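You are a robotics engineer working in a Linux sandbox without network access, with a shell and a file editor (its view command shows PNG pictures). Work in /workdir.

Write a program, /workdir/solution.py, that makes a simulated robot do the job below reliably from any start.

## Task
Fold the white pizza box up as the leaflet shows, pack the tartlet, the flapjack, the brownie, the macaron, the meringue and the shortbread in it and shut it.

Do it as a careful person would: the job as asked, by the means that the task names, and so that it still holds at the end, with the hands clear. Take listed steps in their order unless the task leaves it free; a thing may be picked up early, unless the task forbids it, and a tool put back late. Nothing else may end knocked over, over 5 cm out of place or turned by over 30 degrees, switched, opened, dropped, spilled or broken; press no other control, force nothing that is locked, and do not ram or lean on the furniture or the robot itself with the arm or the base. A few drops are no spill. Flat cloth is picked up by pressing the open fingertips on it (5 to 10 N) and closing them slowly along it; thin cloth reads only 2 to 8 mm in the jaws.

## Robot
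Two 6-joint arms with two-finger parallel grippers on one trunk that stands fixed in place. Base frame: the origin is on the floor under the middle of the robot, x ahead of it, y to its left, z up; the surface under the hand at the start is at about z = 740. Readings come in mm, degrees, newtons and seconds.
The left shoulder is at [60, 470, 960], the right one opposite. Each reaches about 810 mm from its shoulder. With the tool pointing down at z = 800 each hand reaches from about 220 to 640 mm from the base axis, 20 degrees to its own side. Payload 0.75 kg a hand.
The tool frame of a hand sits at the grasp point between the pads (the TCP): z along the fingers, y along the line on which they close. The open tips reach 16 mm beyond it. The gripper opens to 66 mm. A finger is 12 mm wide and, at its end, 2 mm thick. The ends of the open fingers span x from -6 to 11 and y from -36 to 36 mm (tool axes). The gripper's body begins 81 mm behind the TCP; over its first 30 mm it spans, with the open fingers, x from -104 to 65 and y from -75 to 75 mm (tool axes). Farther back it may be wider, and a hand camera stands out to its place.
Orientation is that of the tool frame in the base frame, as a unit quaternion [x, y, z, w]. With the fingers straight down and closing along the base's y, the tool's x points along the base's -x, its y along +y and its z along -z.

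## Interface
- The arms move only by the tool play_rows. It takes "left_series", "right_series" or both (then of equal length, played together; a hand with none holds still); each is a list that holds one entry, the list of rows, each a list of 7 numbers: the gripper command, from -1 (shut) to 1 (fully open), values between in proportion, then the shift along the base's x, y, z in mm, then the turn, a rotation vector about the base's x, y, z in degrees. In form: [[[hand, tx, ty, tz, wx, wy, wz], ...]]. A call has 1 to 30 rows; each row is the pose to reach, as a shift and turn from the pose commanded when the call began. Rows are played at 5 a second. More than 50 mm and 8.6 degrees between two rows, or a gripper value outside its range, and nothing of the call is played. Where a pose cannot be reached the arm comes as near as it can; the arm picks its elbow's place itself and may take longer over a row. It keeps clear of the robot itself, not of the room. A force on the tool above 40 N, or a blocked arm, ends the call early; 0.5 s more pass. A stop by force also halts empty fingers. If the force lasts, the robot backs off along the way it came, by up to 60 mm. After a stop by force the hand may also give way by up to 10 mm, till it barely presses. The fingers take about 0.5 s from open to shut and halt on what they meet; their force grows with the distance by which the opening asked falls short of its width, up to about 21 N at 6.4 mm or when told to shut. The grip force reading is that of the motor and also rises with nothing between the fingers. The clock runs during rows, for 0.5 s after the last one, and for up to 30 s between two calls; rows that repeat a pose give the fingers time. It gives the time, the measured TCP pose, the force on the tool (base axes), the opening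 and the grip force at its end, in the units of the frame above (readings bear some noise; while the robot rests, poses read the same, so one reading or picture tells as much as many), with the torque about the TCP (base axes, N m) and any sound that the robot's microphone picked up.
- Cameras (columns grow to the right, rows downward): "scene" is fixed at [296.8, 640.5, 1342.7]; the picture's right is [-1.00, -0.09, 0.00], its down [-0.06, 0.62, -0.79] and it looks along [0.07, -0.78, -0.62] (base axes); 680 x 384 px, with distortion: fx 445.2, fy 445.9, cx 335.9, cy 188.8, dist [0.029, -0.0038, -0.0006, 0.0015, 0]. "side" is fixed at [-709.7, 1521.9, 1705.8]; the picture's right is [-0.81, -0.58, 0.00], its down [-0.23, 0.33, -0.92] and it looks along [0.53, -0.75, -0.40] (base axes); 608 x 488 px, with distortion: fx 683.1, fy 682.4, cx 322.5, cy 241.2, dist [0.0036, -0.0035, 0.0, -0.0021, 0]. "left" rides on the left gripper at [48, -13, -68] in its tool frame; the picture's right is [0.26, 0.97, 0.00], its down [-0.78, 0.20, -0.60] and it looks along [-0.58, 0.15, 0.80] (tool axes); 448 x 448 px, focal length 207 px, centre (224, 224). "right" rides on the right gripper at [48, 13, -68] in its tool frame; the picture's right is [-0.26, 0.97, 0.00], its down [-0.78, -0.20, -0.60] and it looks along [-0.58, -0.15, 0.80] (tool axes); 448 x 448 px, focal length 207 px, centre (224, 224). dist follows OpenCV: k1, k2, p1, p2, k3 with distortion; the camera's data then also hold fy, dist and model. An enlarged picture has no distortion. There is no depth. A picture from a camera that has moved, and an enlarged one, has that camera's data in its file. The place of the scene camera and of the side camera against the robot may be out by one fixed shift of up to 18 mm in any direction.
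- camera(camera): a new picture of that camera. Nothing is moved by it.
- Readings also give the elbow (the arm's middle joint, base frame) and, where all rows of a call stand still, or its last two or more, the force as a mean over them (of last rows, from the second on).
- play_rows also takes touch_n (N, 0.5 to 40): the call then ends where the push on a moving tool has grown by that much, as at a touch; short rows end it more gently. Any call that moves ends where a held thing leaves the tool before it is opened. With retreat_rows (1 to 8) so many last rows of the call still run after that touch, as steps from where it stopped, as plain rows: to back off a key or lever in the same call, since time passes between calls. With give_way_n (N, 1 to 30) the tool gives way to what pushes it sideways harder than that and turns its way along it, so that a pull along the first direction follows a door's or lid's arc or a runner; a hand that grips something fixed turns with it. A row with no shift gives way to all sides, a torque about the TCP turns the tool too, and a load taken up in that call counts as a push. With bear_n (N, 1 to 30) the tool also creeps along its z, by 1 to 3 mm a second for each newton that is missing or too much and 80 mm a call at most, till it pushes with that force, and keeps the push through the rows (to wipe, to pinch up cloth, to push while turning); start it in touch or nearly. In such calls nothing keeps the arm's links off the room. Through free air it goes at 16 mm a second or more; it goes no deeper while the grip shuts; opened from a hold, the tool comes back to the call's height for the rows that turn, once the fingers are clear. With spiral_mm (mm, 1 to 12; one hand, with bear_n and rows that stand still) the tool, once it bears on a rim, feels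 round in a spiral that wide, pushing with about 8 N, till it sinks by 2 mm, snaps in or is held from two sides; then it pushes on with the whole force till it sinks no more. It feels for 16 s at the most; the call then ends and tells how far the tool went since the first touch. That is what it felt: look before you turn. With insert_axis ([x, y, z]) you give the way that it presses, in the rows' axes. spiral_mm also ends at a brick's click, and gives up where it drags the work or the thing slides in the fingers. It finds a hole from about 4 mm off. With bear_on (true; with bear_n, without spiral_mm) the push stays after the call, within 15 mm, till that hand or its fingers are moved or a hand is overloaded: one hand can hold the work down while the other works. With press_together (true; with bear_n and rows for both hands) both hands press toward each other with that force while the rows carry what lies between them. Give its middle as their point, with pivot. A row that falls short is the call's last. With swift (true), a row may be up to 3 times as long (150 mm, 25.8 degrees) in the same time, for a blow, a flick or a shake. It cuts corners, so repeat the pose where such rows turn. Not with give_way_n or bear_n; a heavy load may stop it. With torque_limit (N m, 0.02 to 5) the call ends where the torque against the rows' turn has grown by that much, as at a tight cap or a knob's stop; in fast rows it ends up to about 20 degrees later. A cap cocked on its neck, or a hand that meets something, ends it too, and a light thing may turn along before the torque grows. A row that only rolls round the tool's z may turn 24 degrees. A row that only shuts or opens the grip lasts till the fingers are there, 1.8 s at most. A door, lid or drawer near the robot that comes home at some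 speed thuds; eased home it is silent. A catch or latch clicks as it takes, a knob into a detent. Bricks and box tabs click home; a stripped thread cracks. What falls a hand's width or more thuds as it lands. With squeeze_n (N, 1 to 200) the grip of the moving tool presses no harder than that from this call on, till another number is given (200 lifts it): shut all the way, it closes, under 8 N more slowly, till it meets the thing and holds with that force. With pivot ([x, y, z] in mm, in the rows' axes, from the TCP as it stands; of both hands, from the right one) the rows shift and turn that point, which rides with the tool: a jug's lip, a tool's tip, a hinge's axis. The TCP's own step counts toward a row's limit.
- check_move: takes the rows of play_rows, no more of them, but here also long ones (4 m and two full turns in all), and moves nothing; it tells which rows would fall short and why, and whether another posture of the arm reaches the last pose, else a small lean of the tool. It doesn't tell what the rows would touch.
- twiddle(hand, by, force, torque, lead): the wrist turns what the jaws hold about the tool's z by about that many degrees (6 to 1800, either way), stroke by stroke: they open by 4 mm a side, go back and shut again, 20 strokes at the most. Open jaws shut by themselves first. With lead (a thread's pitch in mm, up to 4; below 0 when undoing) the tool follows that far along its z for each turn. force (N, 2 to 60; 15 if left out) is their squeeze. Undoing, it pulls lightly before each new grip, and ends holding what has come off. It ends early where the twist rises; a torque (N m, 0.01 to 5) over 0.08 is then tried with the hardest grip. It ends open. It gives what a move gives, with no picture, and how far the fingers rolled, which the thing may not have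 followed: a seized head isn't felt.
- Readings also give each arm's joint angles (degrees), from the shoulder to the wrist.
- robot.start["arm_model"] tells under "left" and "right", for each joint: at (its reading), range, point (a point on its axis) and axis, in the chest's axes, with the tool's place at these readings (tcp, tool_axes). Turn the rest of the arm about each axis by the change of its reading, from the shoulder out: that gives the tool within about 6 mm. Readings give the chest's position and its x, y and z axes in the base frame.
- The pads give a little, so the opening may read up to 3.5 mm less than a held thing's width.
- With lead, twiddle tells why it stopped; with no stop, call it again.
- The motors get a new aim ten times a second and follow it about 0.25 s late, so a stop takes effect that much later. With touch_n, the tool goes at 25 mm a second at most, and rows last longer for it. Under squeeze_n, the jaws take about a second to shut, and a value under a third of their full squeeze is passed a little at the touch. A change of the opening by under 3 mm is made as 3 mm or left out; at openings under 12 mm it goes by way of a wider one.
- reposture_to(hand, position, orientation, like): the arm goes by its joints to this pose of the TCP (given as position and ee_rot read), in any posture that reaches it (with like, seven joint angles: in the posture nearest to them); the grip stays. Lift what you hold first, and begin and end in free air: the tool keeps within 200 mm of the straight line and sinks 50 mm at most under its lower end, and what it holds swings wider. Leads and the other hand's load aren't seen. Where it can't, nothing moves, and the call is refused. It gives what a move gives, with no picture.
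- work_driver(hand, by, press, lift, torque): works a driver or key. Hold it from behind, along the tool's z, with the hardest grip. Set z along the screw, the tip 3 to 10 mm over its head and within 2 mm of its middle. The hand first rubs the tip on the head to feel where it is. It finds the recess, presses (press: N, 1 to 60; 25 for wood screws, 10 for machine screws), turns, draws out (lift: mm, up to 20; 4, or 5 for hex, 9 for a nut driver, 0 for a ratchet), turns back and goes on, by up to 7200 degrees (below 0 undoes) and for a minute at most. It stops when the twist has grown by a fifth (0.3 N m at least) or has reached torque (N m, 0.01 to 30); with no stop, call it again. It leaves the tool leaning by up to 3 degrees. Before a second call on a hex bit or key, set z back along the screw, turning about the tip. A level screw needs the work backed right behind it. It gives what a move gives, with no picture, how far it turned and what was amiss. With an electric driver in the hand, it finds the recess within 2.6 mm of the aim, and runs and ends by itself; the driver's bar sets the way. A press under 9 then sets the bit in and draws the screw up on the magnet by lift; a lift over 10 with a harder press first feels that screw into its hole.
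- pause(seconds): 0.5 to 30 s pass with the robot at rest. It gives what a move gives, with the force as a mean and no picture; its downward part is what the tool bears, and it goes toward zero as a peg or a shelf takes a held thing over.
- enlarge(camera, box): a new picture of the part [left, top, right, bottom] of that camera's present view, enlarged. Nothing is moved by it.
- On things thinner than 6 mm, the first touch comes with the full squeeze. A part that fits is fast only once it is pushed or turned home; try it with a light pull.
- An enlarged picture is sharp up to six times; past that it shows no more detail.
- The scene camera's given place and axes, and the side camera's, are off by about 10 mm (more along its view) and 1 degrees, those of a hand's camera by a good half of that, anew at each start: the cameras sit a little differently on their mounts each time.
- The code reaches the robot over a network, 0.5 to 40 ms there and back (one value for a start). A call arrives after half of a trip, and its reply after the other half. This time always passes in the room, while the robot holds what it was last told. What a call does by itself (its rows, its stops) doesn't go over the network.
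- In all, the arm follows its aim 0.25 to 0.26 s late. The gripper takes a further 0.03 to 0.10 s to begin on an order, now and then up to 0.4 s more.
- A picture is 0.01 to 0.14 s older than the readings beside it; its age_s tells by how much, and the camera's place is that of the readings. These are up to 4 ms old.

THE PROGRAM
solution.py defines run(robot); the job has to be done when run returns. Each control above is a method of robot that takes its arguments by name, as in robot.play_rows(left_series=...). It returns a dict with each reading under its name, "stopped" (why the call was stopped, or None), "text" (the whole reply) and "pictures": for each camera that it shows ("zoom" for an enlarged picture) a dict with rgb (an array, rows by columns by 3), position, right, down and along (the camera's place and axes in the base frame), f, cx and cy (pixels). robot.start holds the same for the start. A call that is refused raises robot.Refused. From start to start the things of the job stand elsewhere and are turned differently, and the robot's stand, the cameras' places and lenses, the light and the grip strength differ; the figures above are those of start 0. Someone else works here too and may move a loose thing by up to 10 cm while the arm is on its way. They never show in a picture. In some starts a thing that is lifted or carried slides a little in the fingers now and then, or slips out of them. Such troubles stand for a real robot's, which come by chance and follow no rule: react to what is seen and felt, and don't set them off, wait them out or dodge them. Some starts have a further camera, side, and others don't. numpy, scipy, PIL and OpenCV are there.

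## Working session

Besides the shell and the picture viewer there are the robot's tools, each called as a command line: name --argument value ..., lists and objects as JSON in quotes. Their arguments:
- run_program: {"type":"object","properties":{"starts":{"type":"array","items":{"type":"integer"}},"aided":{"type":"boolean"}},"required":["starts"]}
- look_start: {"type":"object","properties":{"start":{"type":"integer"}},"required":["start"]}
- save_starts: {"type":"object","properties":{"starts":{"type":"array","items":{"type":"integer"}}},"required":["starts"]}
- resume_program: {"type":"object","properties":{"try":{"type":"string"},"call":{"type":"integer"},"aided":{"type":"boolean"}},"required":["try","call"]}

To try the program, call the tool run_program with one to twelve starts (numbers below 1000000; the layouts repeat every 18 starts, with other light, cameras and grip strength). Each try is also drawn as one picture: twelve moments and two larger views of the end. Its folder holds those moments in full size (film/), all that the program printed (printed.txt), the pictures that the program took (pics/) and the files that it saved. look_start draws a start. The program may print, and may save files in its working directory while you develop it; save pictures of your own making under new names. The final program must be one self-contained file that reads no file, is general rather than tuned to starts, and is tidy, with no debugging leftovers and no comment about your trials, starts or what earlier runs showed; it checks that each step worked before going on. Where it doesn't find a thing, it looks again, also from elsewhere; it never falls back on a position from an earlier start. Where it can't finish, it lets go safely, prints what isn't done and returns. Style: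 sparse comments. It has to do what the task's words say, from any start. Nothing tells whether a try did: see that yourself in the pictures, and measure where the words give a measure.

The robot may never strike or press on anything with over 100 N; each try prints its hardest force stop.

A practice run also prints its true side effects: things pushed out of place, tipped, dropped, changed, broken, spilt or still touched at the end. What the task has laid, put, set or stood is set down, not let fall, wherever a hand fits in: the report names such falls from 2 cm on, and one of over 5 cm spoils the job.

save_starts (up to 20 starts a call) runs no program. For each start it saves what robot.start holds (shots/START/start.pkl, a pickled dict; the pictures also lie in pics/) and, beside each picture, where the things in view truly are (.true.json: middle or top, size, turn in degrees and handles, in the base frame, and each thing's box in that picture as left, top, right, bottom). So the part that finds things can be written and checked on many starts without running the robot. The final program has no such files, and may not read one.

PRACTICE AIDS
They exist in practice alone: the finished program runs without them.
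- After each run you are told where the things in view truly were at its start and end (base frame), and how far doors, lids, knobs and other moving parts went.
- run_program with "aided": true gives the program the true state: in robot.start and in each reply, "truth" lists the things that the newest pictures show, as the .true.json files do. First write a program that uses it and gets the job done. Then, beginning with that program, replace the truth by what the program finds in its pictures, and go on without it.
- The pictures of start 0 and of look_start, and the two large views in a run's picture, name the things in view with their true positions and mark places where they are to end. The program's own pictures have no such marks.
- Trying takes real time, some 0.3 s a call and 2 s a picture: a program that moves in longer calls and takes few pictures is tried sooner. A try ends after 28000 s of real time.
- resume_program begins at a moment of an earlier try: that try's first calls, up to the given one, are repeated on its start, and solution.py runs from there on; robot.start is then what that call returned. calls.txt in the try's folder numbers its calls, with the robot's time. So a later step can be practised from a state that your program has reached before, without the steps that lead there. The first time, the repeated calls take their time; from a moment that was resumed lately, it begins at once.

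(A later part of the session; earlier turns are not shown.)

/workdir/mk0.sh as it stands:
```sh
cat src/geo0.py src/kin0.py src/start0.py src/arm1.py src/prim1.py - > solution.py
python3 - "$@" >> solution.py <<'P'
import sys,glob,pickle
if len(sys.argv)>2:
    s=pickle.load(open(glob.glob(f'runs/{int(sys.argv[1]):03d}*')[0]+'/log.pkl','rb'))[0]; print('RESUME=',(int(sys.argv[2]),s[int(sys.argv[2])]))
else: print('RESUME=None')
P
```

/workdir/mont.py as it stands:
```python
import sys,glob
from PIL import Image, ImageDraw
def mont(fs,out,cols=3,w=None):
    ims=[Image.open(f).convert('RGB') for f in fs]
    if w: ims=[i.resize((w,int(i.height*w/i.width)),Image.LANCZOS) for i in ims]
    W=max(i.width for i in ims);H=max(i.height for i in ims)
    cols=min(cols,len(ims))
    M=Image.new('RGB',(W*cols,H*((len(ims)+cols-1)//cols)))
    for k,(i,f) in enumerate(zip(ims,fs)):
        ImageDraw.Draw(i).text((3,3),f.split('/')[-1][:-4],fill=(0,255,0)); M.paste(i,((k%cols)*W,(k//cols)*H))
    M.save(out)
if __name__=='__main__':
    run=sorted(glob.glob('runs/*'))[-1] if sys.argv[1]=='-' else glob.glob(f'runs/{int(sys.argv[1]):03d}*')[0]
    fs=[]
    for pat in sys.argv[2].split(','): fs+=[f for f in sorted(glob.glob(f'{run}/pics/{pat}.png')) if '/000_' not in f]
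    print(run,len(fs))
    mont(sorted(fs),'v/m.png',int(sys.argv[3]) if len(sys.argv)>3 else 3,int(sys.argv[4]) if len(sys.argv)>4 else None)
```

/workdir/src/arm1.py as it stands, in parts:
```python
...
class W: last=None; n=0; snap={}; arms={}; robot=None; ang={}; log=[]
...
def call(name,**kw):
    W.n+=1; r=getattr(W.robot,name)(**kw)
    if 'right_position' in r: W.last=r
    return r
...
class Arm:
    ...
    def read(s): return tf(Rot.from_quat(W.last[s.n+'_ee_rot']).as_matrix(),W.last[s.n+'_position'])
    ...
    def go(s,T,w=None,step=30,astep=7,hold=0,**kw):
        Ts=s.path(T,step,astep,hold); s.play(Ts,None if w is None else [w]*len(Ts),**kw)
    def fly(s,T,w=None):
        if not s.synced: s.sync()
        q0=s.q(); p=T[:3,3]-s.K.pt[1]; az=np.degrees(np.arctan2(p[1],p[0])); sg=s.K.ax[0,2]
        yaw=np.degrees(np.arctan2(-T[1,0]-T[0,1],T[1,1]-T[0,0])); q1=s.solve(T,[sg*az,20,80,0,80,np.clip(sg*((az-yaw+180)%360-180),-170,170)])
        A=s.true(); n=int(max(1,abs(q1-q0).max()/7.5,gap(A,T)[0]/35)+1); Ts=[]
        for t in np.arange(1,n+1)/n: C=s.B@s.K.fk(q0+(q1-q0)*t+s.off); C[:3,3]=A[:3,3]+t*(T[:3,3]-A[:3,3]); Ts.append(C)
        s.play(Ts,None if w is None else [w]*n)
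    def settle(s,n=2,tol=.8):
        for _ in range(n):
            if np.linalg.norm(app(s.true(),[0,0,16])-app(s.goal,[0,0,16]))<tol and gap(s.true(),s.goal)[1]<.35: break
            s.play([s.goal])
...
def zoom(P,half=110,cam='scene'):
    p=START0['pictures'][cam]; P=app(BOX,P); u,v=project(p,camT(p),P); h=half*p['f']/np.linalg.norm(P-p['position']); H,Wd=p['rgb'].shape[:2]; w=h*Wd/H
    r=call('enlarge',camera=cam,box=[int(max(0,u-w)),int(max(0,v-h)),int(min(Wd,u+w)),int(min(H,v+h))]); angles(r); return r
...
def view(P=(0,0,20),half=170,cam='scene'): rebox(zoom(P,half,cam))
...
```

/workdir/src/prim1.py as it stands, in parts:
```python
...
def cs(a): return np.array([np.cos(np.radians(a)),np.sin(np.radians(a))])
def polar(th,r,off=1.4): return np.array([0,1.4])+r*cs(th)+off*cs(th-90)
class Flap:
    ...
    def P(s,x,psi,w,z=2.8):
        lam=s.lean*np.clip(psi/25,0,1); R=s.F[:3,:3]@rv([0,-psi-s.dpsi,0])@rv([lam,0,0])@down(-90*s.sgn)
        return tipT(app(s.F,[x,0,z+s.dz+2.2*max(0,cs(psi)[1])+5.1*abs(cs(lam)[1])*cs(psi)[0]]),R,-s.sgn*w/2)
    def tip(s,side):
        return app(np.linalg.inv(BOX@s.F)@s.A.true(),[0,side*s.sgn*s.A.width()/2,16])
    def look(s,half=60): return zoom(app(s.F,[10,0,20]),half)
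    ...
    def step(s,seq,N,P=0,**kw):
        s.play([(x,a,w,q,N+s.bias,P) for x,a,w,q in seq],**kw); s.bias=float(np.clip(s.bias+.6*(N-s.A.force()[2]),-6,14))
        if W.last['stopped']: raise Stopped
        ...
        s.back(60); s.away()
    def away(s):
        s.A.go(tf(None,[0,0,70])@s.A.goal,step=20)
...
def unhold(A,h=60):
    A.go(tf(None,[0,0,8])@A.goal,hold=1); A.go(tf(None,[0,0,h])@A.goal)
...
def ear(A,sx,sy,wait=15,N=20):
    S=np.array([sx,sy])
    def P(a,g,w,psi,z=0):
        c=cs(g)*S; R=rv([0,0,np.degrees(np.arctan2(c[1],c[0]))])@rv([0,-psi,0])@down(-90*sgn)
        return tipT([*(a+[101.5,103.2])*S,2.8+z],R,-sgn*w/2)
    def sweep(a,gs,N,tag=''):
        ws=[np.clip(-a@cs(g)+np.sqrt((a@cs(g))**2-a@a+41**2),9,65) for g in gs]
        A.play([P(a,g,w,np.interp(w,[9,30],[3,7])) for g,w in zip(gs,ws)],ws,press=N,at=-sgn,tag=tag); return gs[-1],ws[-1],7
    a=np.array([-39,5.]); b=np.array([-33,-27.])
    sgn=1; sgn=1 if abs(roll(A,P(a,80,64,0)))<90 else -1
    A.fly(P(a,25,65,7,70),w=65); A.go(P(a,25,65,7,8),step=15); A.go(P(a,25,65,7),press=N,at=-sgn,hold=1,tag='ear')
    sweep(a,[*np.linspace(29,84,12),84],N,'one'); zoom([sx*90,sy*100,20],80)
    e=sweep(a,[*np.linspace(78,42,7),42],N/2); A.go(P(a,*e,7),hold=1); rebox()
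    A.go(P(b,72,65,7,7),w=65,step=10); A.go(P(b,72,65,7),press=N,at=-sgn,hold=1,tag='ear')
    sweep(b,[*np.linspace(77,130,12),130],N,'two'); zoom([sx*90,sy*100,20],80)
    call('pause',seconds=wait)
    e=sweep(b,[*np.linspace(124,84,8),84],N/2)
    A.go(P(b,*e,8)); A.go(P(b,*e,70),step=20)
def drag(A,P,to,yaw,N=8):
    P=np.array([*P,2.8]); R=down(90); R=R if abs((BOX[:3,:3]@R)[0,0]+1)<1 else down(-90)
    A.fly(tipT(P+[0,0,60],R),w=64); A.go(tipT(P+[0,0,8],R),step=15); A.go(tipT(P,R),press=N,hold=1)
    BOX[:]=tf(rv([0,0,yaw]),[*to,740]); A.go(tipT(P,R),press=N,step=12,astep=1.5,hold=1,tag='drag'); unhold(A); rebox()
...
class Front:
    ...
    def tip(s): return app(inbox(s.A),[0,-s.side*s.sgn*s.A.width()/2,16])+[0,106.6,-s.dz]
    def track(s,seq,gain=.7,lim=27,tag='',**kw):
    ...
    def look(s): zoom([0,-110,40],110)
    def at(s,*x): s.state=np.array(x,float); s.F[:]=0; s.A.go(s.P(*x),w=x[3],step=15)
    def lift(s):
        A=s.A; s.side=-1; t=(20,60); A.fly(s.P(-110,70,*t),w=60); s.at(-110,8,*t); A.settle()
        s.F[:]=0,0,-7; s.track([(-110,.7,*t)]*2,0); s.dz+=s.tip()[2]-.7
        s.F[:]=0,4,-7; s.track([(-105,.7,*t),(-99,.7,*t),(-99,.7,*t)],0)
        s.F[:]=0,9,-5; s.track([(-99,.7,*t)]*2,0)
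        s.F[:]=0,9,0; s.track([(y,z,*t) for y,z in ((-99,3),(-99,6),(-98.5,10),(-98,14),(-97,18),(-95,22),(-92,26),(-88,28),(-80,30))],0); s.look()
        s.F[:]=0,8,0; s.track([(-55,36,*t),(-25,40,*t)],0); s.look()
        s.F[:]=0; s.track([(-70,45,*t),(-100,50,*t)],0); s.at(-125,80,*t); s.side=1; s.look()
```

resume_program --try "044_start0" --call 276 --aided true

```text
start 0: the program ran to its end; ended at 489 s after 32 calls; force stops 0; side effects: tb box is still touched; picture: runs/047_start0/film.png
truly, at the start (base frame, mm): white pizza box middle [452.0, -228.0, 741.0], turned -175.0 degrees; tartlet middle [434.0, 248.0, 753.0], turned -114.0 degrees; white pizza box inside top [452.0, -230.0, 743.0], turned -175.0 degrees; flapjack middle [395.0, 176.0, 753.0], turned -30.0 degrees; brownie middle [510.0, 208.0, 754.0], turned -123.0 degrees; macaron middle [471.0, 135.0, 754.0], turned -111.0 degrees; meringue middle [586.0, 167.0, 754.0], turned -25.0 degrees; shortbread middle [547.0, 95.0, 752.0], turned -32.0 degrees; white pizza box right front ear middle [315.0, -108.0, 741.0], turned to -0.0 degrees (shut 90.0, open 0.0); white pizza box right side middle [327.0, -240.0, 741.0], turned to 0.0 degrees (shut 90.0, open 0.0); white pizza box front wall middle [440.0, -98.0, 741.0], turned to -0.0 degrees (shut 90.0, open 0.0); small baking tray middle [490.0, 171.0, 744.0], turned -118.0 degrees; white pizza box wall top middle [437.0, -70.0, 741.0], turned to 0.0 degrees (shut 90.0, open 0.0); white pizza box inner wall middle [435.0, -44.0, 741.0], turned to 0.0 degrees (shut 90.0, open 0.0); white pizza box right back ear middle [339.0, -369.0, 741.0], turned to 0.0 degrees (shut 90.0, open 0.0); white pizza box left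 front ear middle [564.0, -84.0, 741.0], turned to -0.0 degrees (shut 90.0, open 0.0)
truly, at the end (base frame, mm): white pizza box middle [402.0, -168.0, 741.0], turned -178.0 degrees; tartlet middle [434.0, 248.0, 753.0], turned -114.0 degrees; white pizza box inside top [402.0, -169.0, 743.0], turned -178.0 degrees; flapjack middle [395.0, 176.0, 753.0], turned -30.0 degrees; brownie middle [510.0, 208.0, 754.0], turned -123.0 degrees; macaron middle [471.0, 135.0, 754.0], turned -111.0 degrees; meringue middle [586.0, 167.0, 754.0], turned -25.0 degrees; shortbread middle [547.0, 95.0, 752.0], turned -32.0 degrees; white pizza box front wall middle [398.0, -37.0, 742.0], turned to 0.2 degrees (shut 90.0, open 0.0); white pizza box right front ear middle [323.0, -60.0, 769.0], turned to 76.6 degrees (shut 90.0, open 0.0); white pizza box wall top middle [398.0, -10.0, 742.0], turned to 4.6 degrees (shut 90.0, open 0.0); white pizza box inner wall middle [397.0, 8.0, 761.0], turned to 48.4 degrees (shut 90.0, open 0.0); white pizza box left front ear middle [480.0, -53.0, 772.0], turned to 71.8 degrees (shut 90.0, open 0.0); white pizza box right side middle [297.0, -170.0, 765.0], turned to 83.0 degrees (shut 90.0, open 0.0); white pizza box back wall middle [405.0, -298.0, 741.0], turned to 0.1 degrees (shut 90.0, open 0.0); white pizza box left side middle [510.0, -165.0, 765.0], turned to 74.5 degrees (shut 90.0, open 0.0)
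truly, parts that move: white pizza box right front ear turns from 90 (shut) to 0 (open) degrees: -0 at the start, -0 to 76.6 on the way, 76.6 at the end; white pizza box right side turns from 90 (shut) to 0 (open) degrees: 0 at the start, 0 to 83 on the way, 83 at the end; white pizza box front wall turns from 90 (shut) to 0 (open) degrees: -0 at the start, -0.1 to 8.2 on the way, 0.2 at the end; white pizza box wall top turns from 90 (shut) to 0 (open) degrees: 0 at the start, 0 to 18 on the way, 4.6 at the end; white pizza box inner wall turns from 90 (shut) to 0 (open) degrees: 0 at the start, 0 to 73.6 on the way, 48.4 at the end; white pizza box right back ear turns from 90 (shut) to 0 (open) degrees: 0 at the start, 0 to 77.1 on the way, 77 at the end; white pizza box left front ear turns from 90 (shut) to 0 (open) degrees: -0 at the start, -0 to 71.8 on the way, 71.8 at the end; white pizza box back wall turns from 90 (shut) to 0 (open) degrees: 0.1 at the start, 0.1 to 0.1 on the way, 0.1 at the end
    [-110.     0.7   20.    60. ] tip [   2.8 -112.1   -1.7] ff [ 0.  0. -7.] F [ 0.7 -1.6  8.6] w 59.8
    [-99.    0.7  20.   60. ] tip [   1.2 -101.2    0.5] ff [ 0.  4. -7.] F [ 3.8 -7.9  7.2] w 60.5
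    [-99.    0.7  20.   60. ] tip [  1.1 -99.4   0.6] ff [ 0.  9. -5.] F [  2.8 -11.8   6. ] w 61.4
    [-80.  30.  20.  60.] tip [ -0.8 -86.7  32.8] ff [0. 9. 0.] F [  8.  -21.1   9.9] w 63.7
    {'inner wall': 23.6, 'wall top': 18.0}
    [-25.  40.  20.  60.] tip [15.9 -9.1 45.8] ff [0. 8. 0.] F [ 2.6 -5.6  0.3] w 60.2
    {'front wall': 0.7, 'wall top': 3.5, 'inner wall': 48.4}
    [-100.   50.   20.   60.] tip [   2.4 -100.2   45.8] ff [0. 0. 0.] F [-2.9  3.1 -0.6] w 60.2
    {}
    [-55.  52.  30.   0.] tip [  2.3 -52.8  51.1] ff [0. 4. 0.] F [ 2.3 -4.6  0.6] w 0.0
    {'inner wall': 73.6, 'wall top': 9.5, 'front wall': 8.2}
    [-15.  76.  30.   0.] tip [ 5.6 -9.2 78.7] ff [0. 4. 0.] F [ 3.1 -4.3  0.4] w 0.0
    {'inner wall': 48.4, 'front wall': 0.2, 'wall top': 4.6}
    [ 0. 80. 30.  0.] tip [-0.6 -4.  75.2] ff [ 0.  -0.1 -1.9] F [ 2.9 -4.2  1.7] w 0.0
    {}
    [12. 80. 30. 14.] tip [ 1.2 14.1 79.2] ff [0.  1.5 0.1] F [ 2.7 -3.9  0.2] w 14.1
    {}
    [24. 74. 30. 30.] tip [-1.4 25.2 73.8] ff [0.  0.7 0.4] F [ 3.1 -5.  -0.3] w 29.8
    {}
    [34. 63. 30. 42.] tip [-2.1 33.9 62.3] ff [0.  0.2 0.5] F [ 3.3 -3.4  0.6] w 42.2
    {}
    [38. 50. 30. 48.] tip [-1.3 41.  50.6] ff [0.  0.3 0.7] F [ 3.8 -4.1  1.4] w 48.3
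    {}
    [38. 50. 30. 48.] tip [-1.  41.4 50.6] ff [ 0.  -0.9  0.5] F [ 2.2 -1.8  1.1] w 48.3
    {}
```

```bash
cd /workdir; python3 - <<'E'
s=open('src/prim1.py').read()
s=s[:s.index('    def lift(s):')]
s+='''    def lift(s):
        A=s.A; s.side=-1; t=(27,60); A.fly(s.P(-110,70,*t),w=60); s.at(-110,8,*t); A.settle()
        s.F[:]=0,0,-7; s.track([(-110,1,*t)]*2,0); s.dz+=s.tip()[2]-1
        for k in range(4):
            s.F[:]=0,4,-7; s.track([(-105,1,*t),(-96,1,*t),(-96,1,*t)],0)
            s.F[:]=0,8,-5; s.track([(-94,1,*t)]*2,0)
            if s.tip()[1]>-94: break
            s.F[:]=0,9,0; s.track([(y,z,*t) for y,z in ((-99,3),(-99,6),(-98.5,10),(-98,14),(-97,18),(-95,22),(-92,26),(-88,30),(-86-k,33))],0); s.look()
            call('pause',seconds=3); s.F[:]=0; s.track([(-100,20,*t),(-110,8,*t)],0); s.look()
            s.F[:]=0,0,-7; s.track([(-110,1,*t)]*2,0)
        s.F[:]=0,6,-2; s.track([(-80,2,*t),(-66,6,*t)],0); s.look()
        s.F[:]=0,5,3; s.track([(-56,16,*t),(-46,28,*t),(-30,40,*t),(-18,44,*t)],0); s.look()
        s.F[:]=0; s.track([(-50,40,*t),(-90,40,*t)],0); s.at(-125,70,*t); s.side=1; s.look()
'''
open('src/prim1.py','w').write(s)
E
sh mk0.sh 44 276 <<'E'
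def main(R,L):
    f=Front(L); f.lift()
    f.at(-115,70,30,0); f.at(-108,20,30,0)
    f.F[:]=0,3,0; f.track([(-75,35,30,0),(-55,52,30,0)],0); f.look()
    f.track([(-35,64,30,0),(-15,76,30,0)]); f.look()
    for p in [(0,80,30,0),(12,80,30,14),(24,74,30,30),(34,63,30,42),(38,50,30,48),(38,50,30,48)]:
        f.track([p],.4); f.look()
E
```

```text
(no output)
```

resume_program --try "044_start0" --call 276 --aided true

```text
start 0: the program ran to its end; ended at 508 s after 48 calls; force stops 0; side effects: tb box is still touched; tb box inner is still touched; picture: runs/048_start0/film.png
truly, at the start (base frame, mm): white pizza box middle [452.0, -228.0, 741.0], turned -175.0 degrees; tartlet middle [434.0, 248.0, 753.0], turned -114.0 degrees; white pizza box inside top [452.0, -230.0, 743.0], turned -175.0 degrees; flapjack middle [395.0, 176.0, 753.0], turned -30.0 degrees; brownie middle [510.0, 208.0, 754.0], turned -123.0 degrees; macaron middle [471.0, 135.0, 754.0], turned -111.0 degrees; meringue middle [586.0, 167.0, 754.0], turned -25.0 degrees; shortbread middle [547.0, 95.0, 752.0], turned -32.0 degrees; white pizza box right front ear middle [315.0, -108.0, 741.0], turned to -0.0 degrees (shut 90.0, open 0.0); white pizza box right side middle [327.0, -240.0, 741.0], turned to 0.0 degrees (shut 90.0, open 0.0); white pizza box front wall middle [440.0, -98.0, 741.0], turned to -0.0 degrees (shut 90.0, open 0.0); small baking tray middle [490.0, 171.0, 744.0], turned -118.0 degrees; white pizza box wall top middle [437.0, -70.0, 741.0], turned to 0.0 degrees (shut 90.0, open 0.0); white pizza box inner wall middle [435.0, -44.0, 741.0], turned to 0.0 degrees (shut 90.0, open 0.0); white pizza box right back ear middle [339.0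, -369.0, 741.0], turned to 0.0 degrees (shut 90.0, open 0.0); white pizza box left front ear middle [564.0, -84.0, 741.0], turned to -0.0 degrees (shut 90.0, open 0.0)
truly, at the end (base frame, mm): white pizza box middle [401.0, -166.0, 741.0], turned -178.0 degrees; tartlet middle [434.0, 248.0, 753.0], turned -114.0 degrees; white pizza box inside top [401.0, -168.0, 743.0], turned -178.0 degrees; flapjack middle [395.0, 176.0, 753.0], turned -30.0 degrees; brownie middle [510.0, 208.0, 754.0], turned -123.0 degrees; macaron middle [471.0, 135.0, 754.0], turned -111.0 degrees; meringue middle [586.0, 167.0, 754.0], turned -25.0 degrees; shortbread middle [547.0, 95.0, 752.0], turned -32.0 degrees; white pizza box wall top middle [398.0, -66.0, 791.0], turned to 59.2 degrees (shut 90.0, open 0.0); white pizza box inner wall middle [399.0, -92.0, 797.0], turned to 15.3 degrees (shut 90.0, open 0.0); white pizza box front wall middle [398.0, -61.0, 766.0], turned to 93.8 degrees (shut 90.0, open 0.0); white pizza box left front ear middle [478.0, -73.0, 770.0], turned to 115.7 degrees (shut 90.0, open 0.0); white pizza box right front ear middle [319.0, -78.0, 770.0], turned to 115.0 degrees (shut 90.0, open 0.0); white pizza box right side middle [296.0, -170.0, 765.0], turned to 80.3 degrees (shut 90.0, open 0.0); white pizza box back wall middle [405.0, -297.0, 741.0], turned to 0.1 degrees (shut 90.0, open 0.0); white pizza box left side middle [507.0, -163.0, 765.0], turned to 80.0 degrees (shut 90.0, open 0.0)
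truly, parts that move: white pizza box right front ear turns from 90 (shut) to 0 (open) degrees: -0 at the start, -0 to 122.6 on the way, 115 at the end; white pizza box right side turns from 90 (shut) to 0 (open) degrees: 0 at the start, 0 to 83 on the way, 80.3 at the end; white pizza box front wall turns from 90 (shut) to 0 (open) degrees: -0 at the start, -0 to 94.9 on the way, 93.8 at the end; white pizza box wall top turns from 90 (shut) to 0 (open) degrees: 0 at the start, 0 to 59.2 on the way, 59.2 at the end; white pizza box inner wall turns from 90 (shut) to 0 (open) degrees: 0 at the start, 0 to 15.3 on the way, 15.3 at the end; white pizza box right back ear turns from 90 (shut) to 0 (open) degrees: 0 at the start, 0 to 77.1 on the way, 77 at the end; white pizza box left front ear turns from 90 (shut) to 0 (open) degrees: -0 at the start, -0 to 115.7 on the way, 115.7 at the end; white pizza box back wall turns from 90 (shut) to 0 (open) degrees: 0.1 at the start, 0.1 to 0.1 on the way, 0.1 at the end
0.8] ff [ 0.  0. -7.] F [ 2.7 -3.6 10.6] w 59.5
    [-96.   1.  27.  60.] tip [ -1.9 -99.5   1.1] ff [ 0.  4. -7.] F [ 3.  -9.   8.8] w 60.5
    [-94.   1.  27.  60.] tip [  4.2 -88.4   0.9] ff [ 0.  8. -5.] F [ 0.8 -4.8  2.9] w 60.2
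    [-66.   6.  27.  60.] tip [  2.4 -64.    4.8] ff [ 0.  6. -2.] F [ 2.5 -7.4  0.9] w 60.8
    {'wall top': 15.9, 'inner wall': 6.5, 'front wall': 14.6}
    [-18.  44.  27.  60.] tip [  0.3 -13.8  48.7] ff [0. 5. 3.] F [ 3.6 -7.5  0.1] w 60.8
    {'inner wall': 1.4, 'wall top': 9.2, 'front wall': 73.8, 'right front ear': 85.8, 'left front ear': 83.9, 'right side': 80.0, 'left side': 73.3}
    [-90.  40.  27.  60.] tip [ -1.2 -88.   40.4] ff [0. 0. 0.] F [-1.8  3.8 -1. ] w 60.2
    {'wall top': 8.6, 'front wall': 33.6}
    [-55.  52.  30.   0.] tip [ -1.  -52.8  51.5] ff [0. 3. 0.] F [ 2.9 -3.8  0.1] w 0.0
    {'inner wall': 2.1, 'wall top': 9.9, 'front wall': 49.8, 'right front ear': 78.5, 'right side': 79.5, 'left front ear': 73.7, 'left side': 73.1}
    [-15.  76.  30.   0.] tip [ -0.3 -14.1  74. ] ff [0. 3. 0.] F [ 3.6 -5.9 -0.1] w 0.0
    {'inner wall': 3.6, 'wall top': 12.0, 'front wall': 74.7, 'right front ear': 85.9, 'left front ear': 84.2}
    [ 0. 80. 30.  0.] tip [-2.5  2.6 81.5] ff [0.  2.4 1.4] F [ 3.3 -5.7 -0.2] w 0.0
    {'front wall': 86.6, 'left front ear': 88.4, 'right front ear': 88.8}
    [12. 80. 30. 14.] tip [-5.  11.9 80.7] ff [0.  1.3 0.8] F [ 2.2 -6.   1.1] w 13.4
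    {'inner wall': 5.4, 'wall top': 15.0, 'front wall': 91.6, 'left front ear': 94.9, 'right front ear': 96.8}
    [24. 74. 30. 30.] tip [-4.7 25.  79.5] ff [0.  1.4 0.5] F [ 3.1 -7.9  4. ] w 29.8
    {'inner wall': 11.3, 'wall top': 23.6, 'front wall': 93.9, 'left front ear': 103.0, 'right front ear': 111.9, 'right side': 79.1}
    [34. 63. 30. 42.] tip [-4.7 36.3 70.9] ff [ 0.   1.  -1.7] F [ 1.9 -4.2  5.9] w 42.2
    {'inner wall': 12.8, 'wall top': 41.0, 'front wall': 94.9, 'left front ear': 109.7, 'right front ear': 122.6, 'right side': 78.7, 'left side': 73.9}
    [38. 50. 30. 48.] tip [-4.8 40.7 60.8] ff [ 0.   0.1 -4.8] F [ 3.4 -4.7 11.1] w 48.3
    {'wall top': 56.9, 'inner wall': 14.4, 'front wall': 94.1, 'left front ear': 114.9, 'right front ear': 114.1, 'right side': 79.5, 'left side': 79.1}
    [38. 50. 30. 48.] tip [-4.7 41.3 59. ] ff [ 0.  -1.  -9.1] F [ 0.4 -2.3 13. ] w 49.3
    {'wall top': 59.2, 'inner wall': 15.3, 'front wall': 93.8, 'left front ear': 115.7, 'right front ear': 115.0, 'right side': 80.3, 'left side': 80.0}
```

```bash
cd /workdir; head -5 runs/048_start0/printed.txt; python3 - <<'E'
import glob
from mont import mont
fs=sorted(glob.glob('runs/048_start0/pics/*zoom.png'))
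mont([fs[-11],fs[-10],fs[-4],fs[-1]],'v/m.png',2,680)
E
python3 -c "
import pickle
s=pickle.load(open('runs/048_start0/log.pkl','rb'))[0]; print(sorted(s)[-8:])"
```

```text
    [-110.    1.   27.   60.] tip [   0.8 -111.4   -1.4] ff [ 0.  0. -7.] F [ 0.2 -1.1  3.9] w 60.2
    [-96.   1.  27.  60.] tip [  -1.8 -100.1    0.9] ff [ 0.  4. -7.] F [ 3.6 -9.   9.2] w 60.5
    [-94.   1.  27.  60.] tip [ -1.9 -99.3   0.8] ff [ 0.  8. -5.] F [  4.3 -15.7  10.4] w 62.1
    [-86.  33.  27.  60.] tip [ -1.4 -91.1  32.5] ff [0. 9. 0.] F [  3.6 -14.6   2.6] w 62.7
    {'inner wall': 14.5, 'wall top': 14.9, 'front wall': 4.6}
[309, 311, 313, 315, 317, 319, 321, 323]
```

View /workdir/v/m.png

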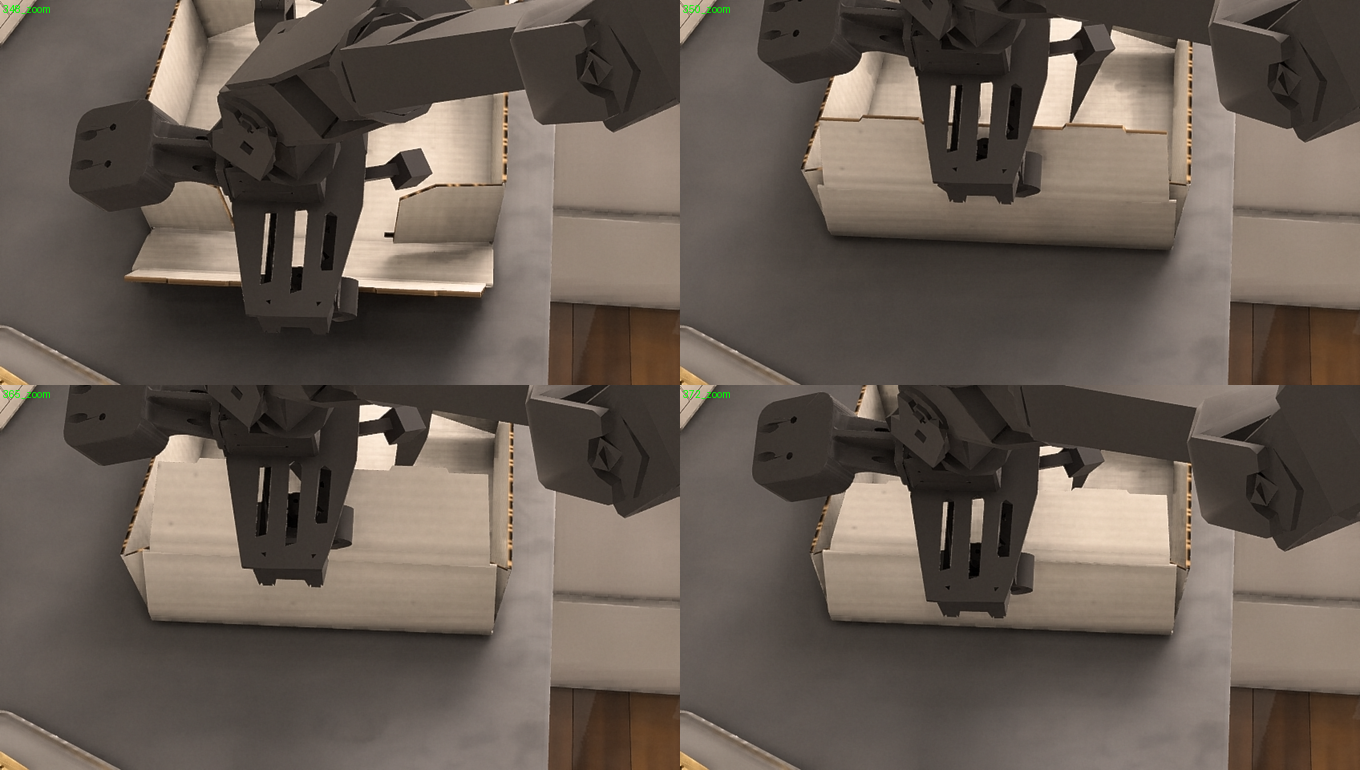

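```bash
cd /workdir; sh mk0.sh 48 323 <<'E'
def main(R,L):
    f=Front(L); f.dz=-2.4; f.state=np.array([38,50,30,48.]); f.F[:]=0,-2,-13
    for p in [(40,45,30,50),(40,40,28,50),(38,34,26,46)]:
        f.track([p],.5); f.look()
    unhold(R,90)
    for p in [(36,28,20,42),(32,22,14,36),(26,16,8,28),(20,12,2,20),(14,10,0,12)]:
        f.track([p],.5); f.look()
    f.F[:]=0,0,-3; f.track([(10,10,-2,0)]*4,0); f.look()
E
```

```text
(no output)
```

resume_program --try "048_start0" --call 323 --aided true

```text
start 0: the program ran to its end; ended at 521 s after 20 calls; force stops 1, the hardest at 40 N; side effects: tb box inner is still touched; picture: runs/049_start0/film.png
truly, at the start (base frame, mm): white pizza box middle [452.0, -228.0, 741.0], turned -175.0 degrees; tartlet middle [434.0, 248.0, 753.0], turned -114.0 degrees; white pizza box inside top [452.0, -230.0, 743.0], turned -175.0 degrees; flapjack middle [395.0, 176.0, 753.0], turned -30.0 degrees; brownie middle [510.0, 208.0, 754.0], turned -123.0 degrees; macaron middle [471.0, 135.0, 754.0], turned -111.0 degrees; meringue middle [586.0, 167.0, 754.0], turned -25.0 degrees; shortbread middle [547.0, 95.0, 752.0], turned -32.0 degrees; white pizza box right front ear middle [315.0, -108.0, 741.0], turned to -0.0 degrees (shut 90.0, open 0.0); white pizza box right side middle [327.0, -240.0, 741.0], turned to 0.0 degrees (shut 90.0, open 0.0); white pizza box front wall middle [440.0, -98.0, 741.0], turned to -0.0 degrees (shut 90.0, open 0.0); small baking tray middle [490.0, 171.0, 744.0], turned -118.0 degrees; white pizza box wall top middle [437.0, -70.0, 741.0], turned to 0.0 degrees (shut 90.0, open 0.0); white pizza box inner wall middle [435.0, -44.0, 741.0], turned to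 0.0 degrees (shut 90.0, open 0.0); white pizza box right back ear middle [339.0, -369.0, 741.0], turned to 0.0 degrees (shut 90.0, open 0.0); white pizza box left front ear middle [564.0, -84.0, 741.0], turned to -0.0 degrees (shut 90.0, open 0.0)
truly, at the end (base frame, mm): white pizza box middle [403.0, -200.0, 742.0], turned -178.0 degrees; tartlet middle [434.0, 248.0, 753.0], turned -114.0 degrees; white pizza box inside top [403.0, -202.0, 743.0], turned -178.0 degrees; flapjack middle [395.0, 176.0, 753.0], turned -30.0 degrees; brownie middle [510.0, 208.0, 754.0], turned -123.0 degrees; macaron middle [471.0, 135.0, 754.0], turned -111.0 degrees; meringue middle [586.0, 167.0, 754.0], turned -25.0 degrees; shortbread middle [547.0, 95.0, 752.0], turned -32.0 degrees; white pizza box inner wall middle [399.0, -87.0, 812.0], turned to 19.1 degrees (shut 90.0, open 0.0); white pizza box wall top middle [398.0, -75.0, 789.0], turned to 35.0 degrees (shut 90.0, open 0.0); white pizza box front wall middle [399.0, -84.0, 764.0], turned to 65.8 degrees (shut 90.0, open 0.0); white pizza box left front ear middle [476.0, -91.0, 770.0], turned to 83.8 degrees (shut 90.0, open 0.0); white pizza box right front ear middle [324.0, -98.0, 769.0], turned to 85.3 degrees (shut 90.0, open 0.0); white pizza box left side middle [509.0, -196.0, 765.0], turned to 80.0 degrees (shut 90.0, open 0.0); white pizza box right side middle [299.0, -204.0, 766.0], turned to 83.3 degrees (shut 90.0, open 0.0); white pizza box right back ear middle [329.0, -313.0, 768.0], turned to 76.8 degrees (shut 90.0, open 0.0)
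truly, parts that move: white pizza box right front ear turns from 90 (shut) to 0 (open) degrees: -0 at the start, -0 to 122.6 on the way, 85.3 at the end; white pizza box right side turns from 90 (shut) to 0 (open) degrees: 0 at the start, 0 to 83.5 on the way, 83.3 at the end; white pizza box front wall turns from 90 (shut) to 0 (open) degrees: -0 at the start, -0 to 94.9 on the way, 65.8 at the end; white pizza box wall top turns from 90 (shut) to 0 (open) degrees: 0 at the start, 0 to 61.5 on the way, 35 at the end; white pizza box inner wall turns from 90 (shut) to 0 (open) degrees: 0 at the start, 0 to 40.1 on the way, 19.1 at the end; white pizza box right back ear turns from 90 (shut) to 0 (open) degrees: 0 at the start, 0 to 77.1 on the way, 76.8 at the end; white pizza box left front ear turns from 90 (shut) to 0 (open) degrees: -0 at the start, -0 to 116.3 on the way, 83.8 at the end; white pizza box back wall turns from 90 (shut) to 0 (open) degrees: 0.1 at the start, 0 to 0.1 on the way, 0 at the end
    [40. 45. 30. 50.] tip [-4.7 41.4 57. ] ff [  0.  -2. -13.] F [ 4.2 -6.7 19.4] w 49.0
    {'wall top': 57.9, 'inner wall': 20.3, 'front wall': 93.7, 'left front ear': 116.3, 'right front ear': 115.6, 'right side': 81.0, 'left side': 80.7}
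    [40. 40. 28. 50.] tip [-5.  41.5 54.9] ff [  0.   -2.7 -19. ] F [  7.7 -10.2  27.2] w 49.3
    {'wall top': 52.2, 'inner wall': 31.1, 'right side': 81.5, 'left side': 81.2}
    [38. 34. 26. 46.] tip [-4.8 41.1 52.1] ff [  0.   -3.5 -26.4] F [  9.7 -13.1  35.2] w 48.0
    {'wall top': 49.2, 'inner wall': 40.1, 'front wall': 93.1, 'right side': 82.7, 'left side': 82.7}
#330 r  [ 0 17  6] e [ 0.3  1.7 -6.3] 0.5 F [1 0 1] w 59.8 0.3 stopped in row 3 (left hand): the force on the tool passed its limit a
    [36. 28. 20. 42.] tip [-5.9 40.8 56.7] ff [  0.   -3.8 -26.7] F [ 4.3 -5.7  3.5] w 43.5
    {'wall top': 52.6, 'inner wall': 31.5, 'front wall': 91.1, 'left front ear': 99.4, 'right front ear': 96.5, 'right side': 83.4}
UNREACHABLE left 6.0
    [32. 22. 14. 36.] tip [-9.3 39.  56.3] ff [  0.   -4.  -26.7] F [ 4.1 -4.8  2.7] w 35.8
    {'front wall': 90.6, 'left front ear': 96.7, 'right front ear': 95.8}
UNREACHABLE left 57.0
UNREACHABLE left 148.5
    [26. 16.  8. 28.] tip [-15.   39.3  76.1] ff [  0.   -4.6 -26.6] F [ 1.6 -3.4  1.4] w 31.7
    {'inner wall': 21.6, 'wall top': 36.7, 'front wall': 82.3, 'left front ear': 88.0, 'right front ear': 88.3, 'left side': 81.1}
UNREACHABLE left 147.0
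UNREACHABLE left 41.1
    [20. 12.  2. 20.] tip [-15.4  34.6  59.3] ff [  0.   -5.2 -26.5] F [ 0.3 -0.1  9.4] w 24.3
    {'inner wall': 32.3, 'wall top': 56.9, 'front wall': 76.6, 'left front ear': 87.5, 'right front ear': 87.3, 'left side': 80.8}
UNREACHABLE left 43.0
    [14. 10.  0. 12.] tip [-15.8  23.6  56.7] ff [  0.   -6.5 -26.2] F [-2.1  1.8  9.7] w 12.8
    {'wall top': 61.5, 'inner wall': 31.3, 'front wall': 72.0, 'left front ear': 85.8, 'right front ear': 86.5, 'left side': 81.2}
UNREACHABLE left 63.4
UNREACHABLE left 77.0
UNREACHABLE left 77.0
UNREACHABLE left 77.0
UNREACHABLE left 77.0
    [10. 10. -2.  0.] tip [-2.9 24.9 71.4] ff [ 0.  0. -3.] F [-0.8 -1.2 -1. ] w 0.0
    {'inner wall': 19.1, 'wall top': 35.0, 'front wall': 65.8, 'left front ear': 83.8, 'right front ear': 85.3, 'left side': 80.0, 'right side': 83.3}
```

```bash
cd /workdir; python3 - <<'E'
s=open('src/prim1.py').read()
s=s.replace("    def away(s):","""    def flatten(s,rho,top=163,wait=12,high=None):
        A=s.A; xa=max(s.L*cs(rho)[0]+8-59,5-s.L); s.bias=0
        if high: A.fly(s.P(xa,15,65,high),w=65)
        A.go(s.P(xa,15,65,s.L),w=65); A.go(s.P(xa,15,65,8),step=15); s.state=np.array([xa,15,65,0,0,0.])
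        s.step([(xa,15,65,0)]*2,16); seq=[]
        for a in np.linspace(rho,top,12):
            d=polar(a,-xa*np.interp(a,[120,top],[.63,.76]))-[xa,4]; seq.append((xa,min(44,np.degrees(np.arctan2(d[1],d[0]))),min(65,np.hypot(*d)),0))
        s.step(seq[:6],16); s.step(seq[6:]+seq[-1:],16,tag='flat'); s.look(); call('pause',seconds=wait); s.look()
        s.step(seq[-2:1:-1]+[(xa,20,65,0)],9); A.go(s.P(xa,20,65,10),hold=1); A.go(s.P(xa,15,65,s.L+25),step=15)
    def away(s):""")
s=s.replace("a=np.array([-39,5.])","a=np.array([-36,5.])").replace("+41**2)","+np.hypot(*a)**2+80)").replace("(a@cs(g))**2-a@a+np.hypot(*a)**2+80","(a@cs(g))**2+80")
open('src/prim1.py','w').write(s)
E
grep -n "ws=\[np.clip" src/prim1.py
sh mk0.sh 42 189 <<'E'
def main(R,L):
    drag(R,(0,0),(430,-190),-178,14); view()
    for a in [('right side',(101.5,0),0,48.1,1),('left side',(-101.5,20),180,48.1,-1)]:
        f=Flap(R,*a); f.flatten(W.ang[a[0]],high=90); view()
    for sx,sy in ((1,-1),(-1,-1),(1,1),(-1,1)):
        print('ear',sx,sy); ear(R,sx,sy,10); view()
E
```

```text
113:        ws=[np.clip(-a@cs(g)+np.sqrt((a@cs(g))**2+80),9,65) for g in gs]
```

resume_program --try "042_start0" --call 189 --aided true

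```text
start 0: the program ran to its end; ended at 481 s after 103 calls; force stops 0; side effects: none; picture: runs/050_start0/film.png
truly, at the start (base frame, mm): white pizza box middle [452.0, -228.0, 741.0], turned -175.0 degrees; tartlet middle [434.0, 248.0, 753.0], turned -114.0 degrees; white pizza box inside top [452.0, -230.0, 743.0], turned -175.0 degrees; flapjack middle [395.0, 176.0, 753.0], turned -30.0 degrees; brownie middle [510.0, 208.0, 754.0], turned -123.0 degrees; macaron middle [471.0, 135.0, 754.0], turned -111.0 degrees; meringue middle [586.0, 167.0, 754.0], turned -25.0 degrees; shortbread middle [547.0, 95.0, 752.0], turned -32.0 degrees; white pizza box right front ear middle [315.0, -108.0, 741.0], turned to -0.0 degrees (shut 90.0, open 0.0); white pizza box right side middle [327.0, -240.0, 741.0], turned to 0.0 degrees (shut 90.0, open 0.0); white pizza box front wall middle [440.0, -98.0, 741.0], turned to -0.0 degrees (shut 90.0, open 0.0); small baking tray middle [490.0, 171.0, 744.0], turned -118.0 degrees; white pizza box wall top middle [437.0, -70.0, 741.0], turned to 0.0 degrees (shut 90.0, open 0.0); white pizza box inner wall middle [435.0, -44.0, 741.0], turned to 0.0 degrees (shut 90.0, open 0.0); white pizza box right back ear middle [339.0, -369.0, 741.0], turned to 0.0 degrees (shut 90.0, open 0.0); white pizza box left front ear middle [564.0, -84.0, 741.0], turned to -0.0 degrees (shut 90.0, open 0.0)
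truly, at the end (base frame, mm): white pizza box middle [421.0, -183.0, 741.0], turned -179.0 degrees; tartlet middle [434.0, 248.0, 753.0], turned -114.0 degrees; white pizza box inside top [421.0, -185.0, 743.0], turned -179.0 degrees; flapjack middle [395.0, 176.0, 753.0], turned -30.0 degrees; brownie middle [510.0, 208.0, 754.0], turned -123.0 degrees; macaron middle [471.0, 135.0, 754.0], turned -111.0 degrees; meringue middle [586.0, 167.0, 754.0], turned -25.0 degrees; shortbread middle [547.0, 95.0, 752.0], turned -32.0 degrees; white pizza box left back ear middle [505.0, -295.0, 771.0], turned to 68.8 degrees (shut 90.0, open 0.0); white pizza box back wall middle [422.0, -314.0, 742.0], turned to 0.0 degrees (shut 90.0, open 0.0); white pizza box left side middle [528.0, -182.0, 765.0], turned to 76.5 degrees (shut 90.0, open 0.0); white pizza box right back ear middle [345.0, -297.0, 767.0], turned to 70.5 degrees (shut 90.0, open 0.0); white pizza box left lid wing middle [540.0, -441.0, 742.0], turned to 0.5 degrees (shut 90.0, open 0.0); white pizza box lid middle [424.0, -440.0, 742.0], turned to -0.0 degrees (shut 90.0, open 0.0); white pizza box right side middle [318.0, -185.0, 766.0], turned to 86.2 degrees (shut 90.0, open 0.0); white pizza box left front ear middle [500.0, -69.0, 771.0], turned to 69.2 degrees (shut 90.0, open 0.0)
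truly, parts that move: white pizza box right front ear turns from 90 (shut) to 0 (open) degrees: -0 at the start, -33.2 to 128.1 on the way, 75.1 at the end; white pizza box right side turns from 90 (shut) to 0 (open) degrees: 0 at the start, 0 to 149.3 on the way, 86.2 at the end; white pizza box front wall turns from 90 (shut) to 0 (open) degrees: -0 at the start, -0 to 0.3 on the way, 0 at the end; white pizza box wall top turns from 90 (shut) to 0 (open) degrees: 0 at the start, -0.1 to 0.6 on the way, 0.5 at the end; white pizza box inner wall turns from 90 (shut) to 0 (open) degrees: 0 at the start, 0 to 0 on the way, 0 at the end; white pizza box right back ear turns from 90 (shut) to 0 (open) degrees: 0 at the start, -33.9 to 119.8 on the way, 70.5 at the end; white pizza box left front ear turns from 90 (shut) to 0 (open) degrees: -0 at the start, -4.3 to 118.2 on the way, 69.2 at the end; white pizza box left side turns from 90 (shut) to 0 (open) degrees: 79.2 at the start, 76.5 to 137.4 on the way, 76.5 at the end
ht side': 88.7}
    {'left back ear': -4.5, 'left front ear': -4.3}
    {'left side': 81.7, 'left back ear': -0.8, 'left front ear': -0.8}
    box [ 413.6 -183.6] -177.5 5
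ear 1 -1
#226 r ear [  97 -120    7] e [2.3 1.9 0.2] 0.5 F [ 2  2 21] w 64.3 0.1 
#227 r one [  71 -114    3] e [ 5.5 -0.9  0.1] 1.2 F [-1 -1  2] w 9.6 0.1 stopped in row 13 (right hand): the held thing left the tool; the comm
    {'right front ear': 65.0, 'wall top': 0.6, 'right side': 92.0}
    {'right front ear': 32.5, 'right side': 89.2}
    box [ 417.9 -188.6] -178.0 4
#233 r ear [  79 -104    7] e [0.9 3.3 0. ] 0.3 F [ 1  1 14] w 64.6 0.7 
#234 r two [ 65 -78   3] e [-0.7  1.7  0.4] 1.5 F [2 1 8] w 9.9 0.2 
    {'right front ear': 128.1, 'right side': 88.7}
    {'right front ear': 75.5, 'right side': 87.0}
    box [ 415.6 -188.9] -177.7 4
ear -1 -1
#244 r ear [ -93 -120    7] e [1.7 2.1 0.4] 0.4 F [ 7  5 22] w 65.6 1.1 
#245 r one [ -68 -117    4] e [-2.2 -4.   0.7] 1.1 F [-2 -4 15] w 8.3 0.0 
    {'left front ear': 72.4, 'left side': 87.5}
    {'left front ear': 34.6, 'left side': 81.2}
    box [ 415.8 -193.1] -178.4 4
#251 r ear [ -76 -104    7] e [2.3 2.4 0.3] 0.5 F [ 3  3 21] w 65.3 0.0 
#252 r two [-62 -83   4] e [ 3.2 -3.2  0.6] 0.7 F [-1 -1 20] w 7.7 0.0 
    {'left front ear': 118.2, 'left side': 81.6}
    {'left front ear': 69.5, 'left side': 79.9}
    box [ 418.4 -196.6] -179.2 4
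ear 1 1
#261 r ear [ 98 124   7] e [3.6 2.  0.3] 0.7 F [ 3  4 25] w 63.4 0.1 
#262 r one [ 66 115   3] e [0.5 2.2 0.1] 0.3 F [-1  2 16] w 8.0 0.1 
    {'right back ear': 70.2, 'right side': 91.8}
    {'right back ear': 35.2, 'right side': 89.3}
    box [ 419.7 -195.2] -179.4 5
#268 r ear [ 80 108   7] e [1.3 1.  0.3] 0.7 F [ 3  3 20] w 63.7 0.1 
#269 r two [65 86  3] e [-0.9  6.1  0. ] 0.6 F [-1  2 19] w 9.0 0.0 
    {'right back ear': 119.7, 'right side': 89.1}
    {'right back ear': 70.7, 'right side': 86.2}
    box [ 419.6 -189.8] 179.4 5
ear -1 1
#278 r ear [-91 124   7] e [3.4 2.3 0.5] 0.7 F [ 4  2 22] w 64.6 0.0 
#279 r one [-65 116   3] e [1.1 3.5 0.2] 0.5 F [ 4  1 19] w 8.0 0.1 
    {'left back ear': 72.1, 'left side': 85.1, 'left front ear': 69.3}
    {'left back ear': 34.6, 'left side': 80.1}
    box [ 419.3 -187.2] 179.9 5
#285 r ear [-77 108   7] e [1.5 1.2 0.6] 0.3 F [ 3  3 22] w 64.3 0.1 
#286 r two [-64  82   4] e [1.8 2.5 0.5] 0.4 F [ 2  1 20] w 7.7 0.0 
    {'left back ear': 116.9, 'left side': 78.5}
    {'left back ear': 68.8, 'left side': 76.5}
    box [ 420.6 -183.4] -179.2 5
```

```bash
cd /workdir; head -16 runs/050_start0/printed.txt; python3 - <<'E'
import glob
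from mont import mont
fs=sorted(glob.glob('runs/050_start0/pics/*zoom.png'))
print(len(fs)); mont([fs[-19+1],fs[-19+3],fs[-19+4],fs[-19+6]],'v/m.png',2,680)
E
```

```text
#193 r drag [ 9 -7  3] e [ 9.3 -6.6  0.6] 1.2 F [ 9  2 16] w 63.0 0.3 
    {}
    box [ 422.8 -183.2] -178.3 5
    {}
    box [ 422.8 -183.2] -178.3 5
#203 r flat [74  0 12] e [ 9.4 -0.   3.7] 2.3 F [ 5  3 21] w 19.2 9.7 
    {'right side': 144.0, 'right back ear': -16.1, 'right front ear': -15.9}
    {'right side': 149.3, 'right back ear': -33.9, 'right front ear': -33.2}
    {'right side': 89.0, 'right back ear': -14.1, 'right front ear': -13.7}
    box [ 429.  -180.6] -178.5 5
#216 r flat [-71  23  11] e [-5.9  3.1  3.1] 0.8 F [-2  1 13] w 17.3 5.7 
    {'left side': 137.4, 'left back ear': -4.1, 'left front ear': -4.0, 'right side': 88.7}
    {'left back ear': -4.5, 'left front ear': -4.3}
    {'left side': 81.7, 'left back ear': -0.8, 'left front ear': -0.8}
    box [ 413.6 -183.6] -177.5 5
ear 1 -1
19
```

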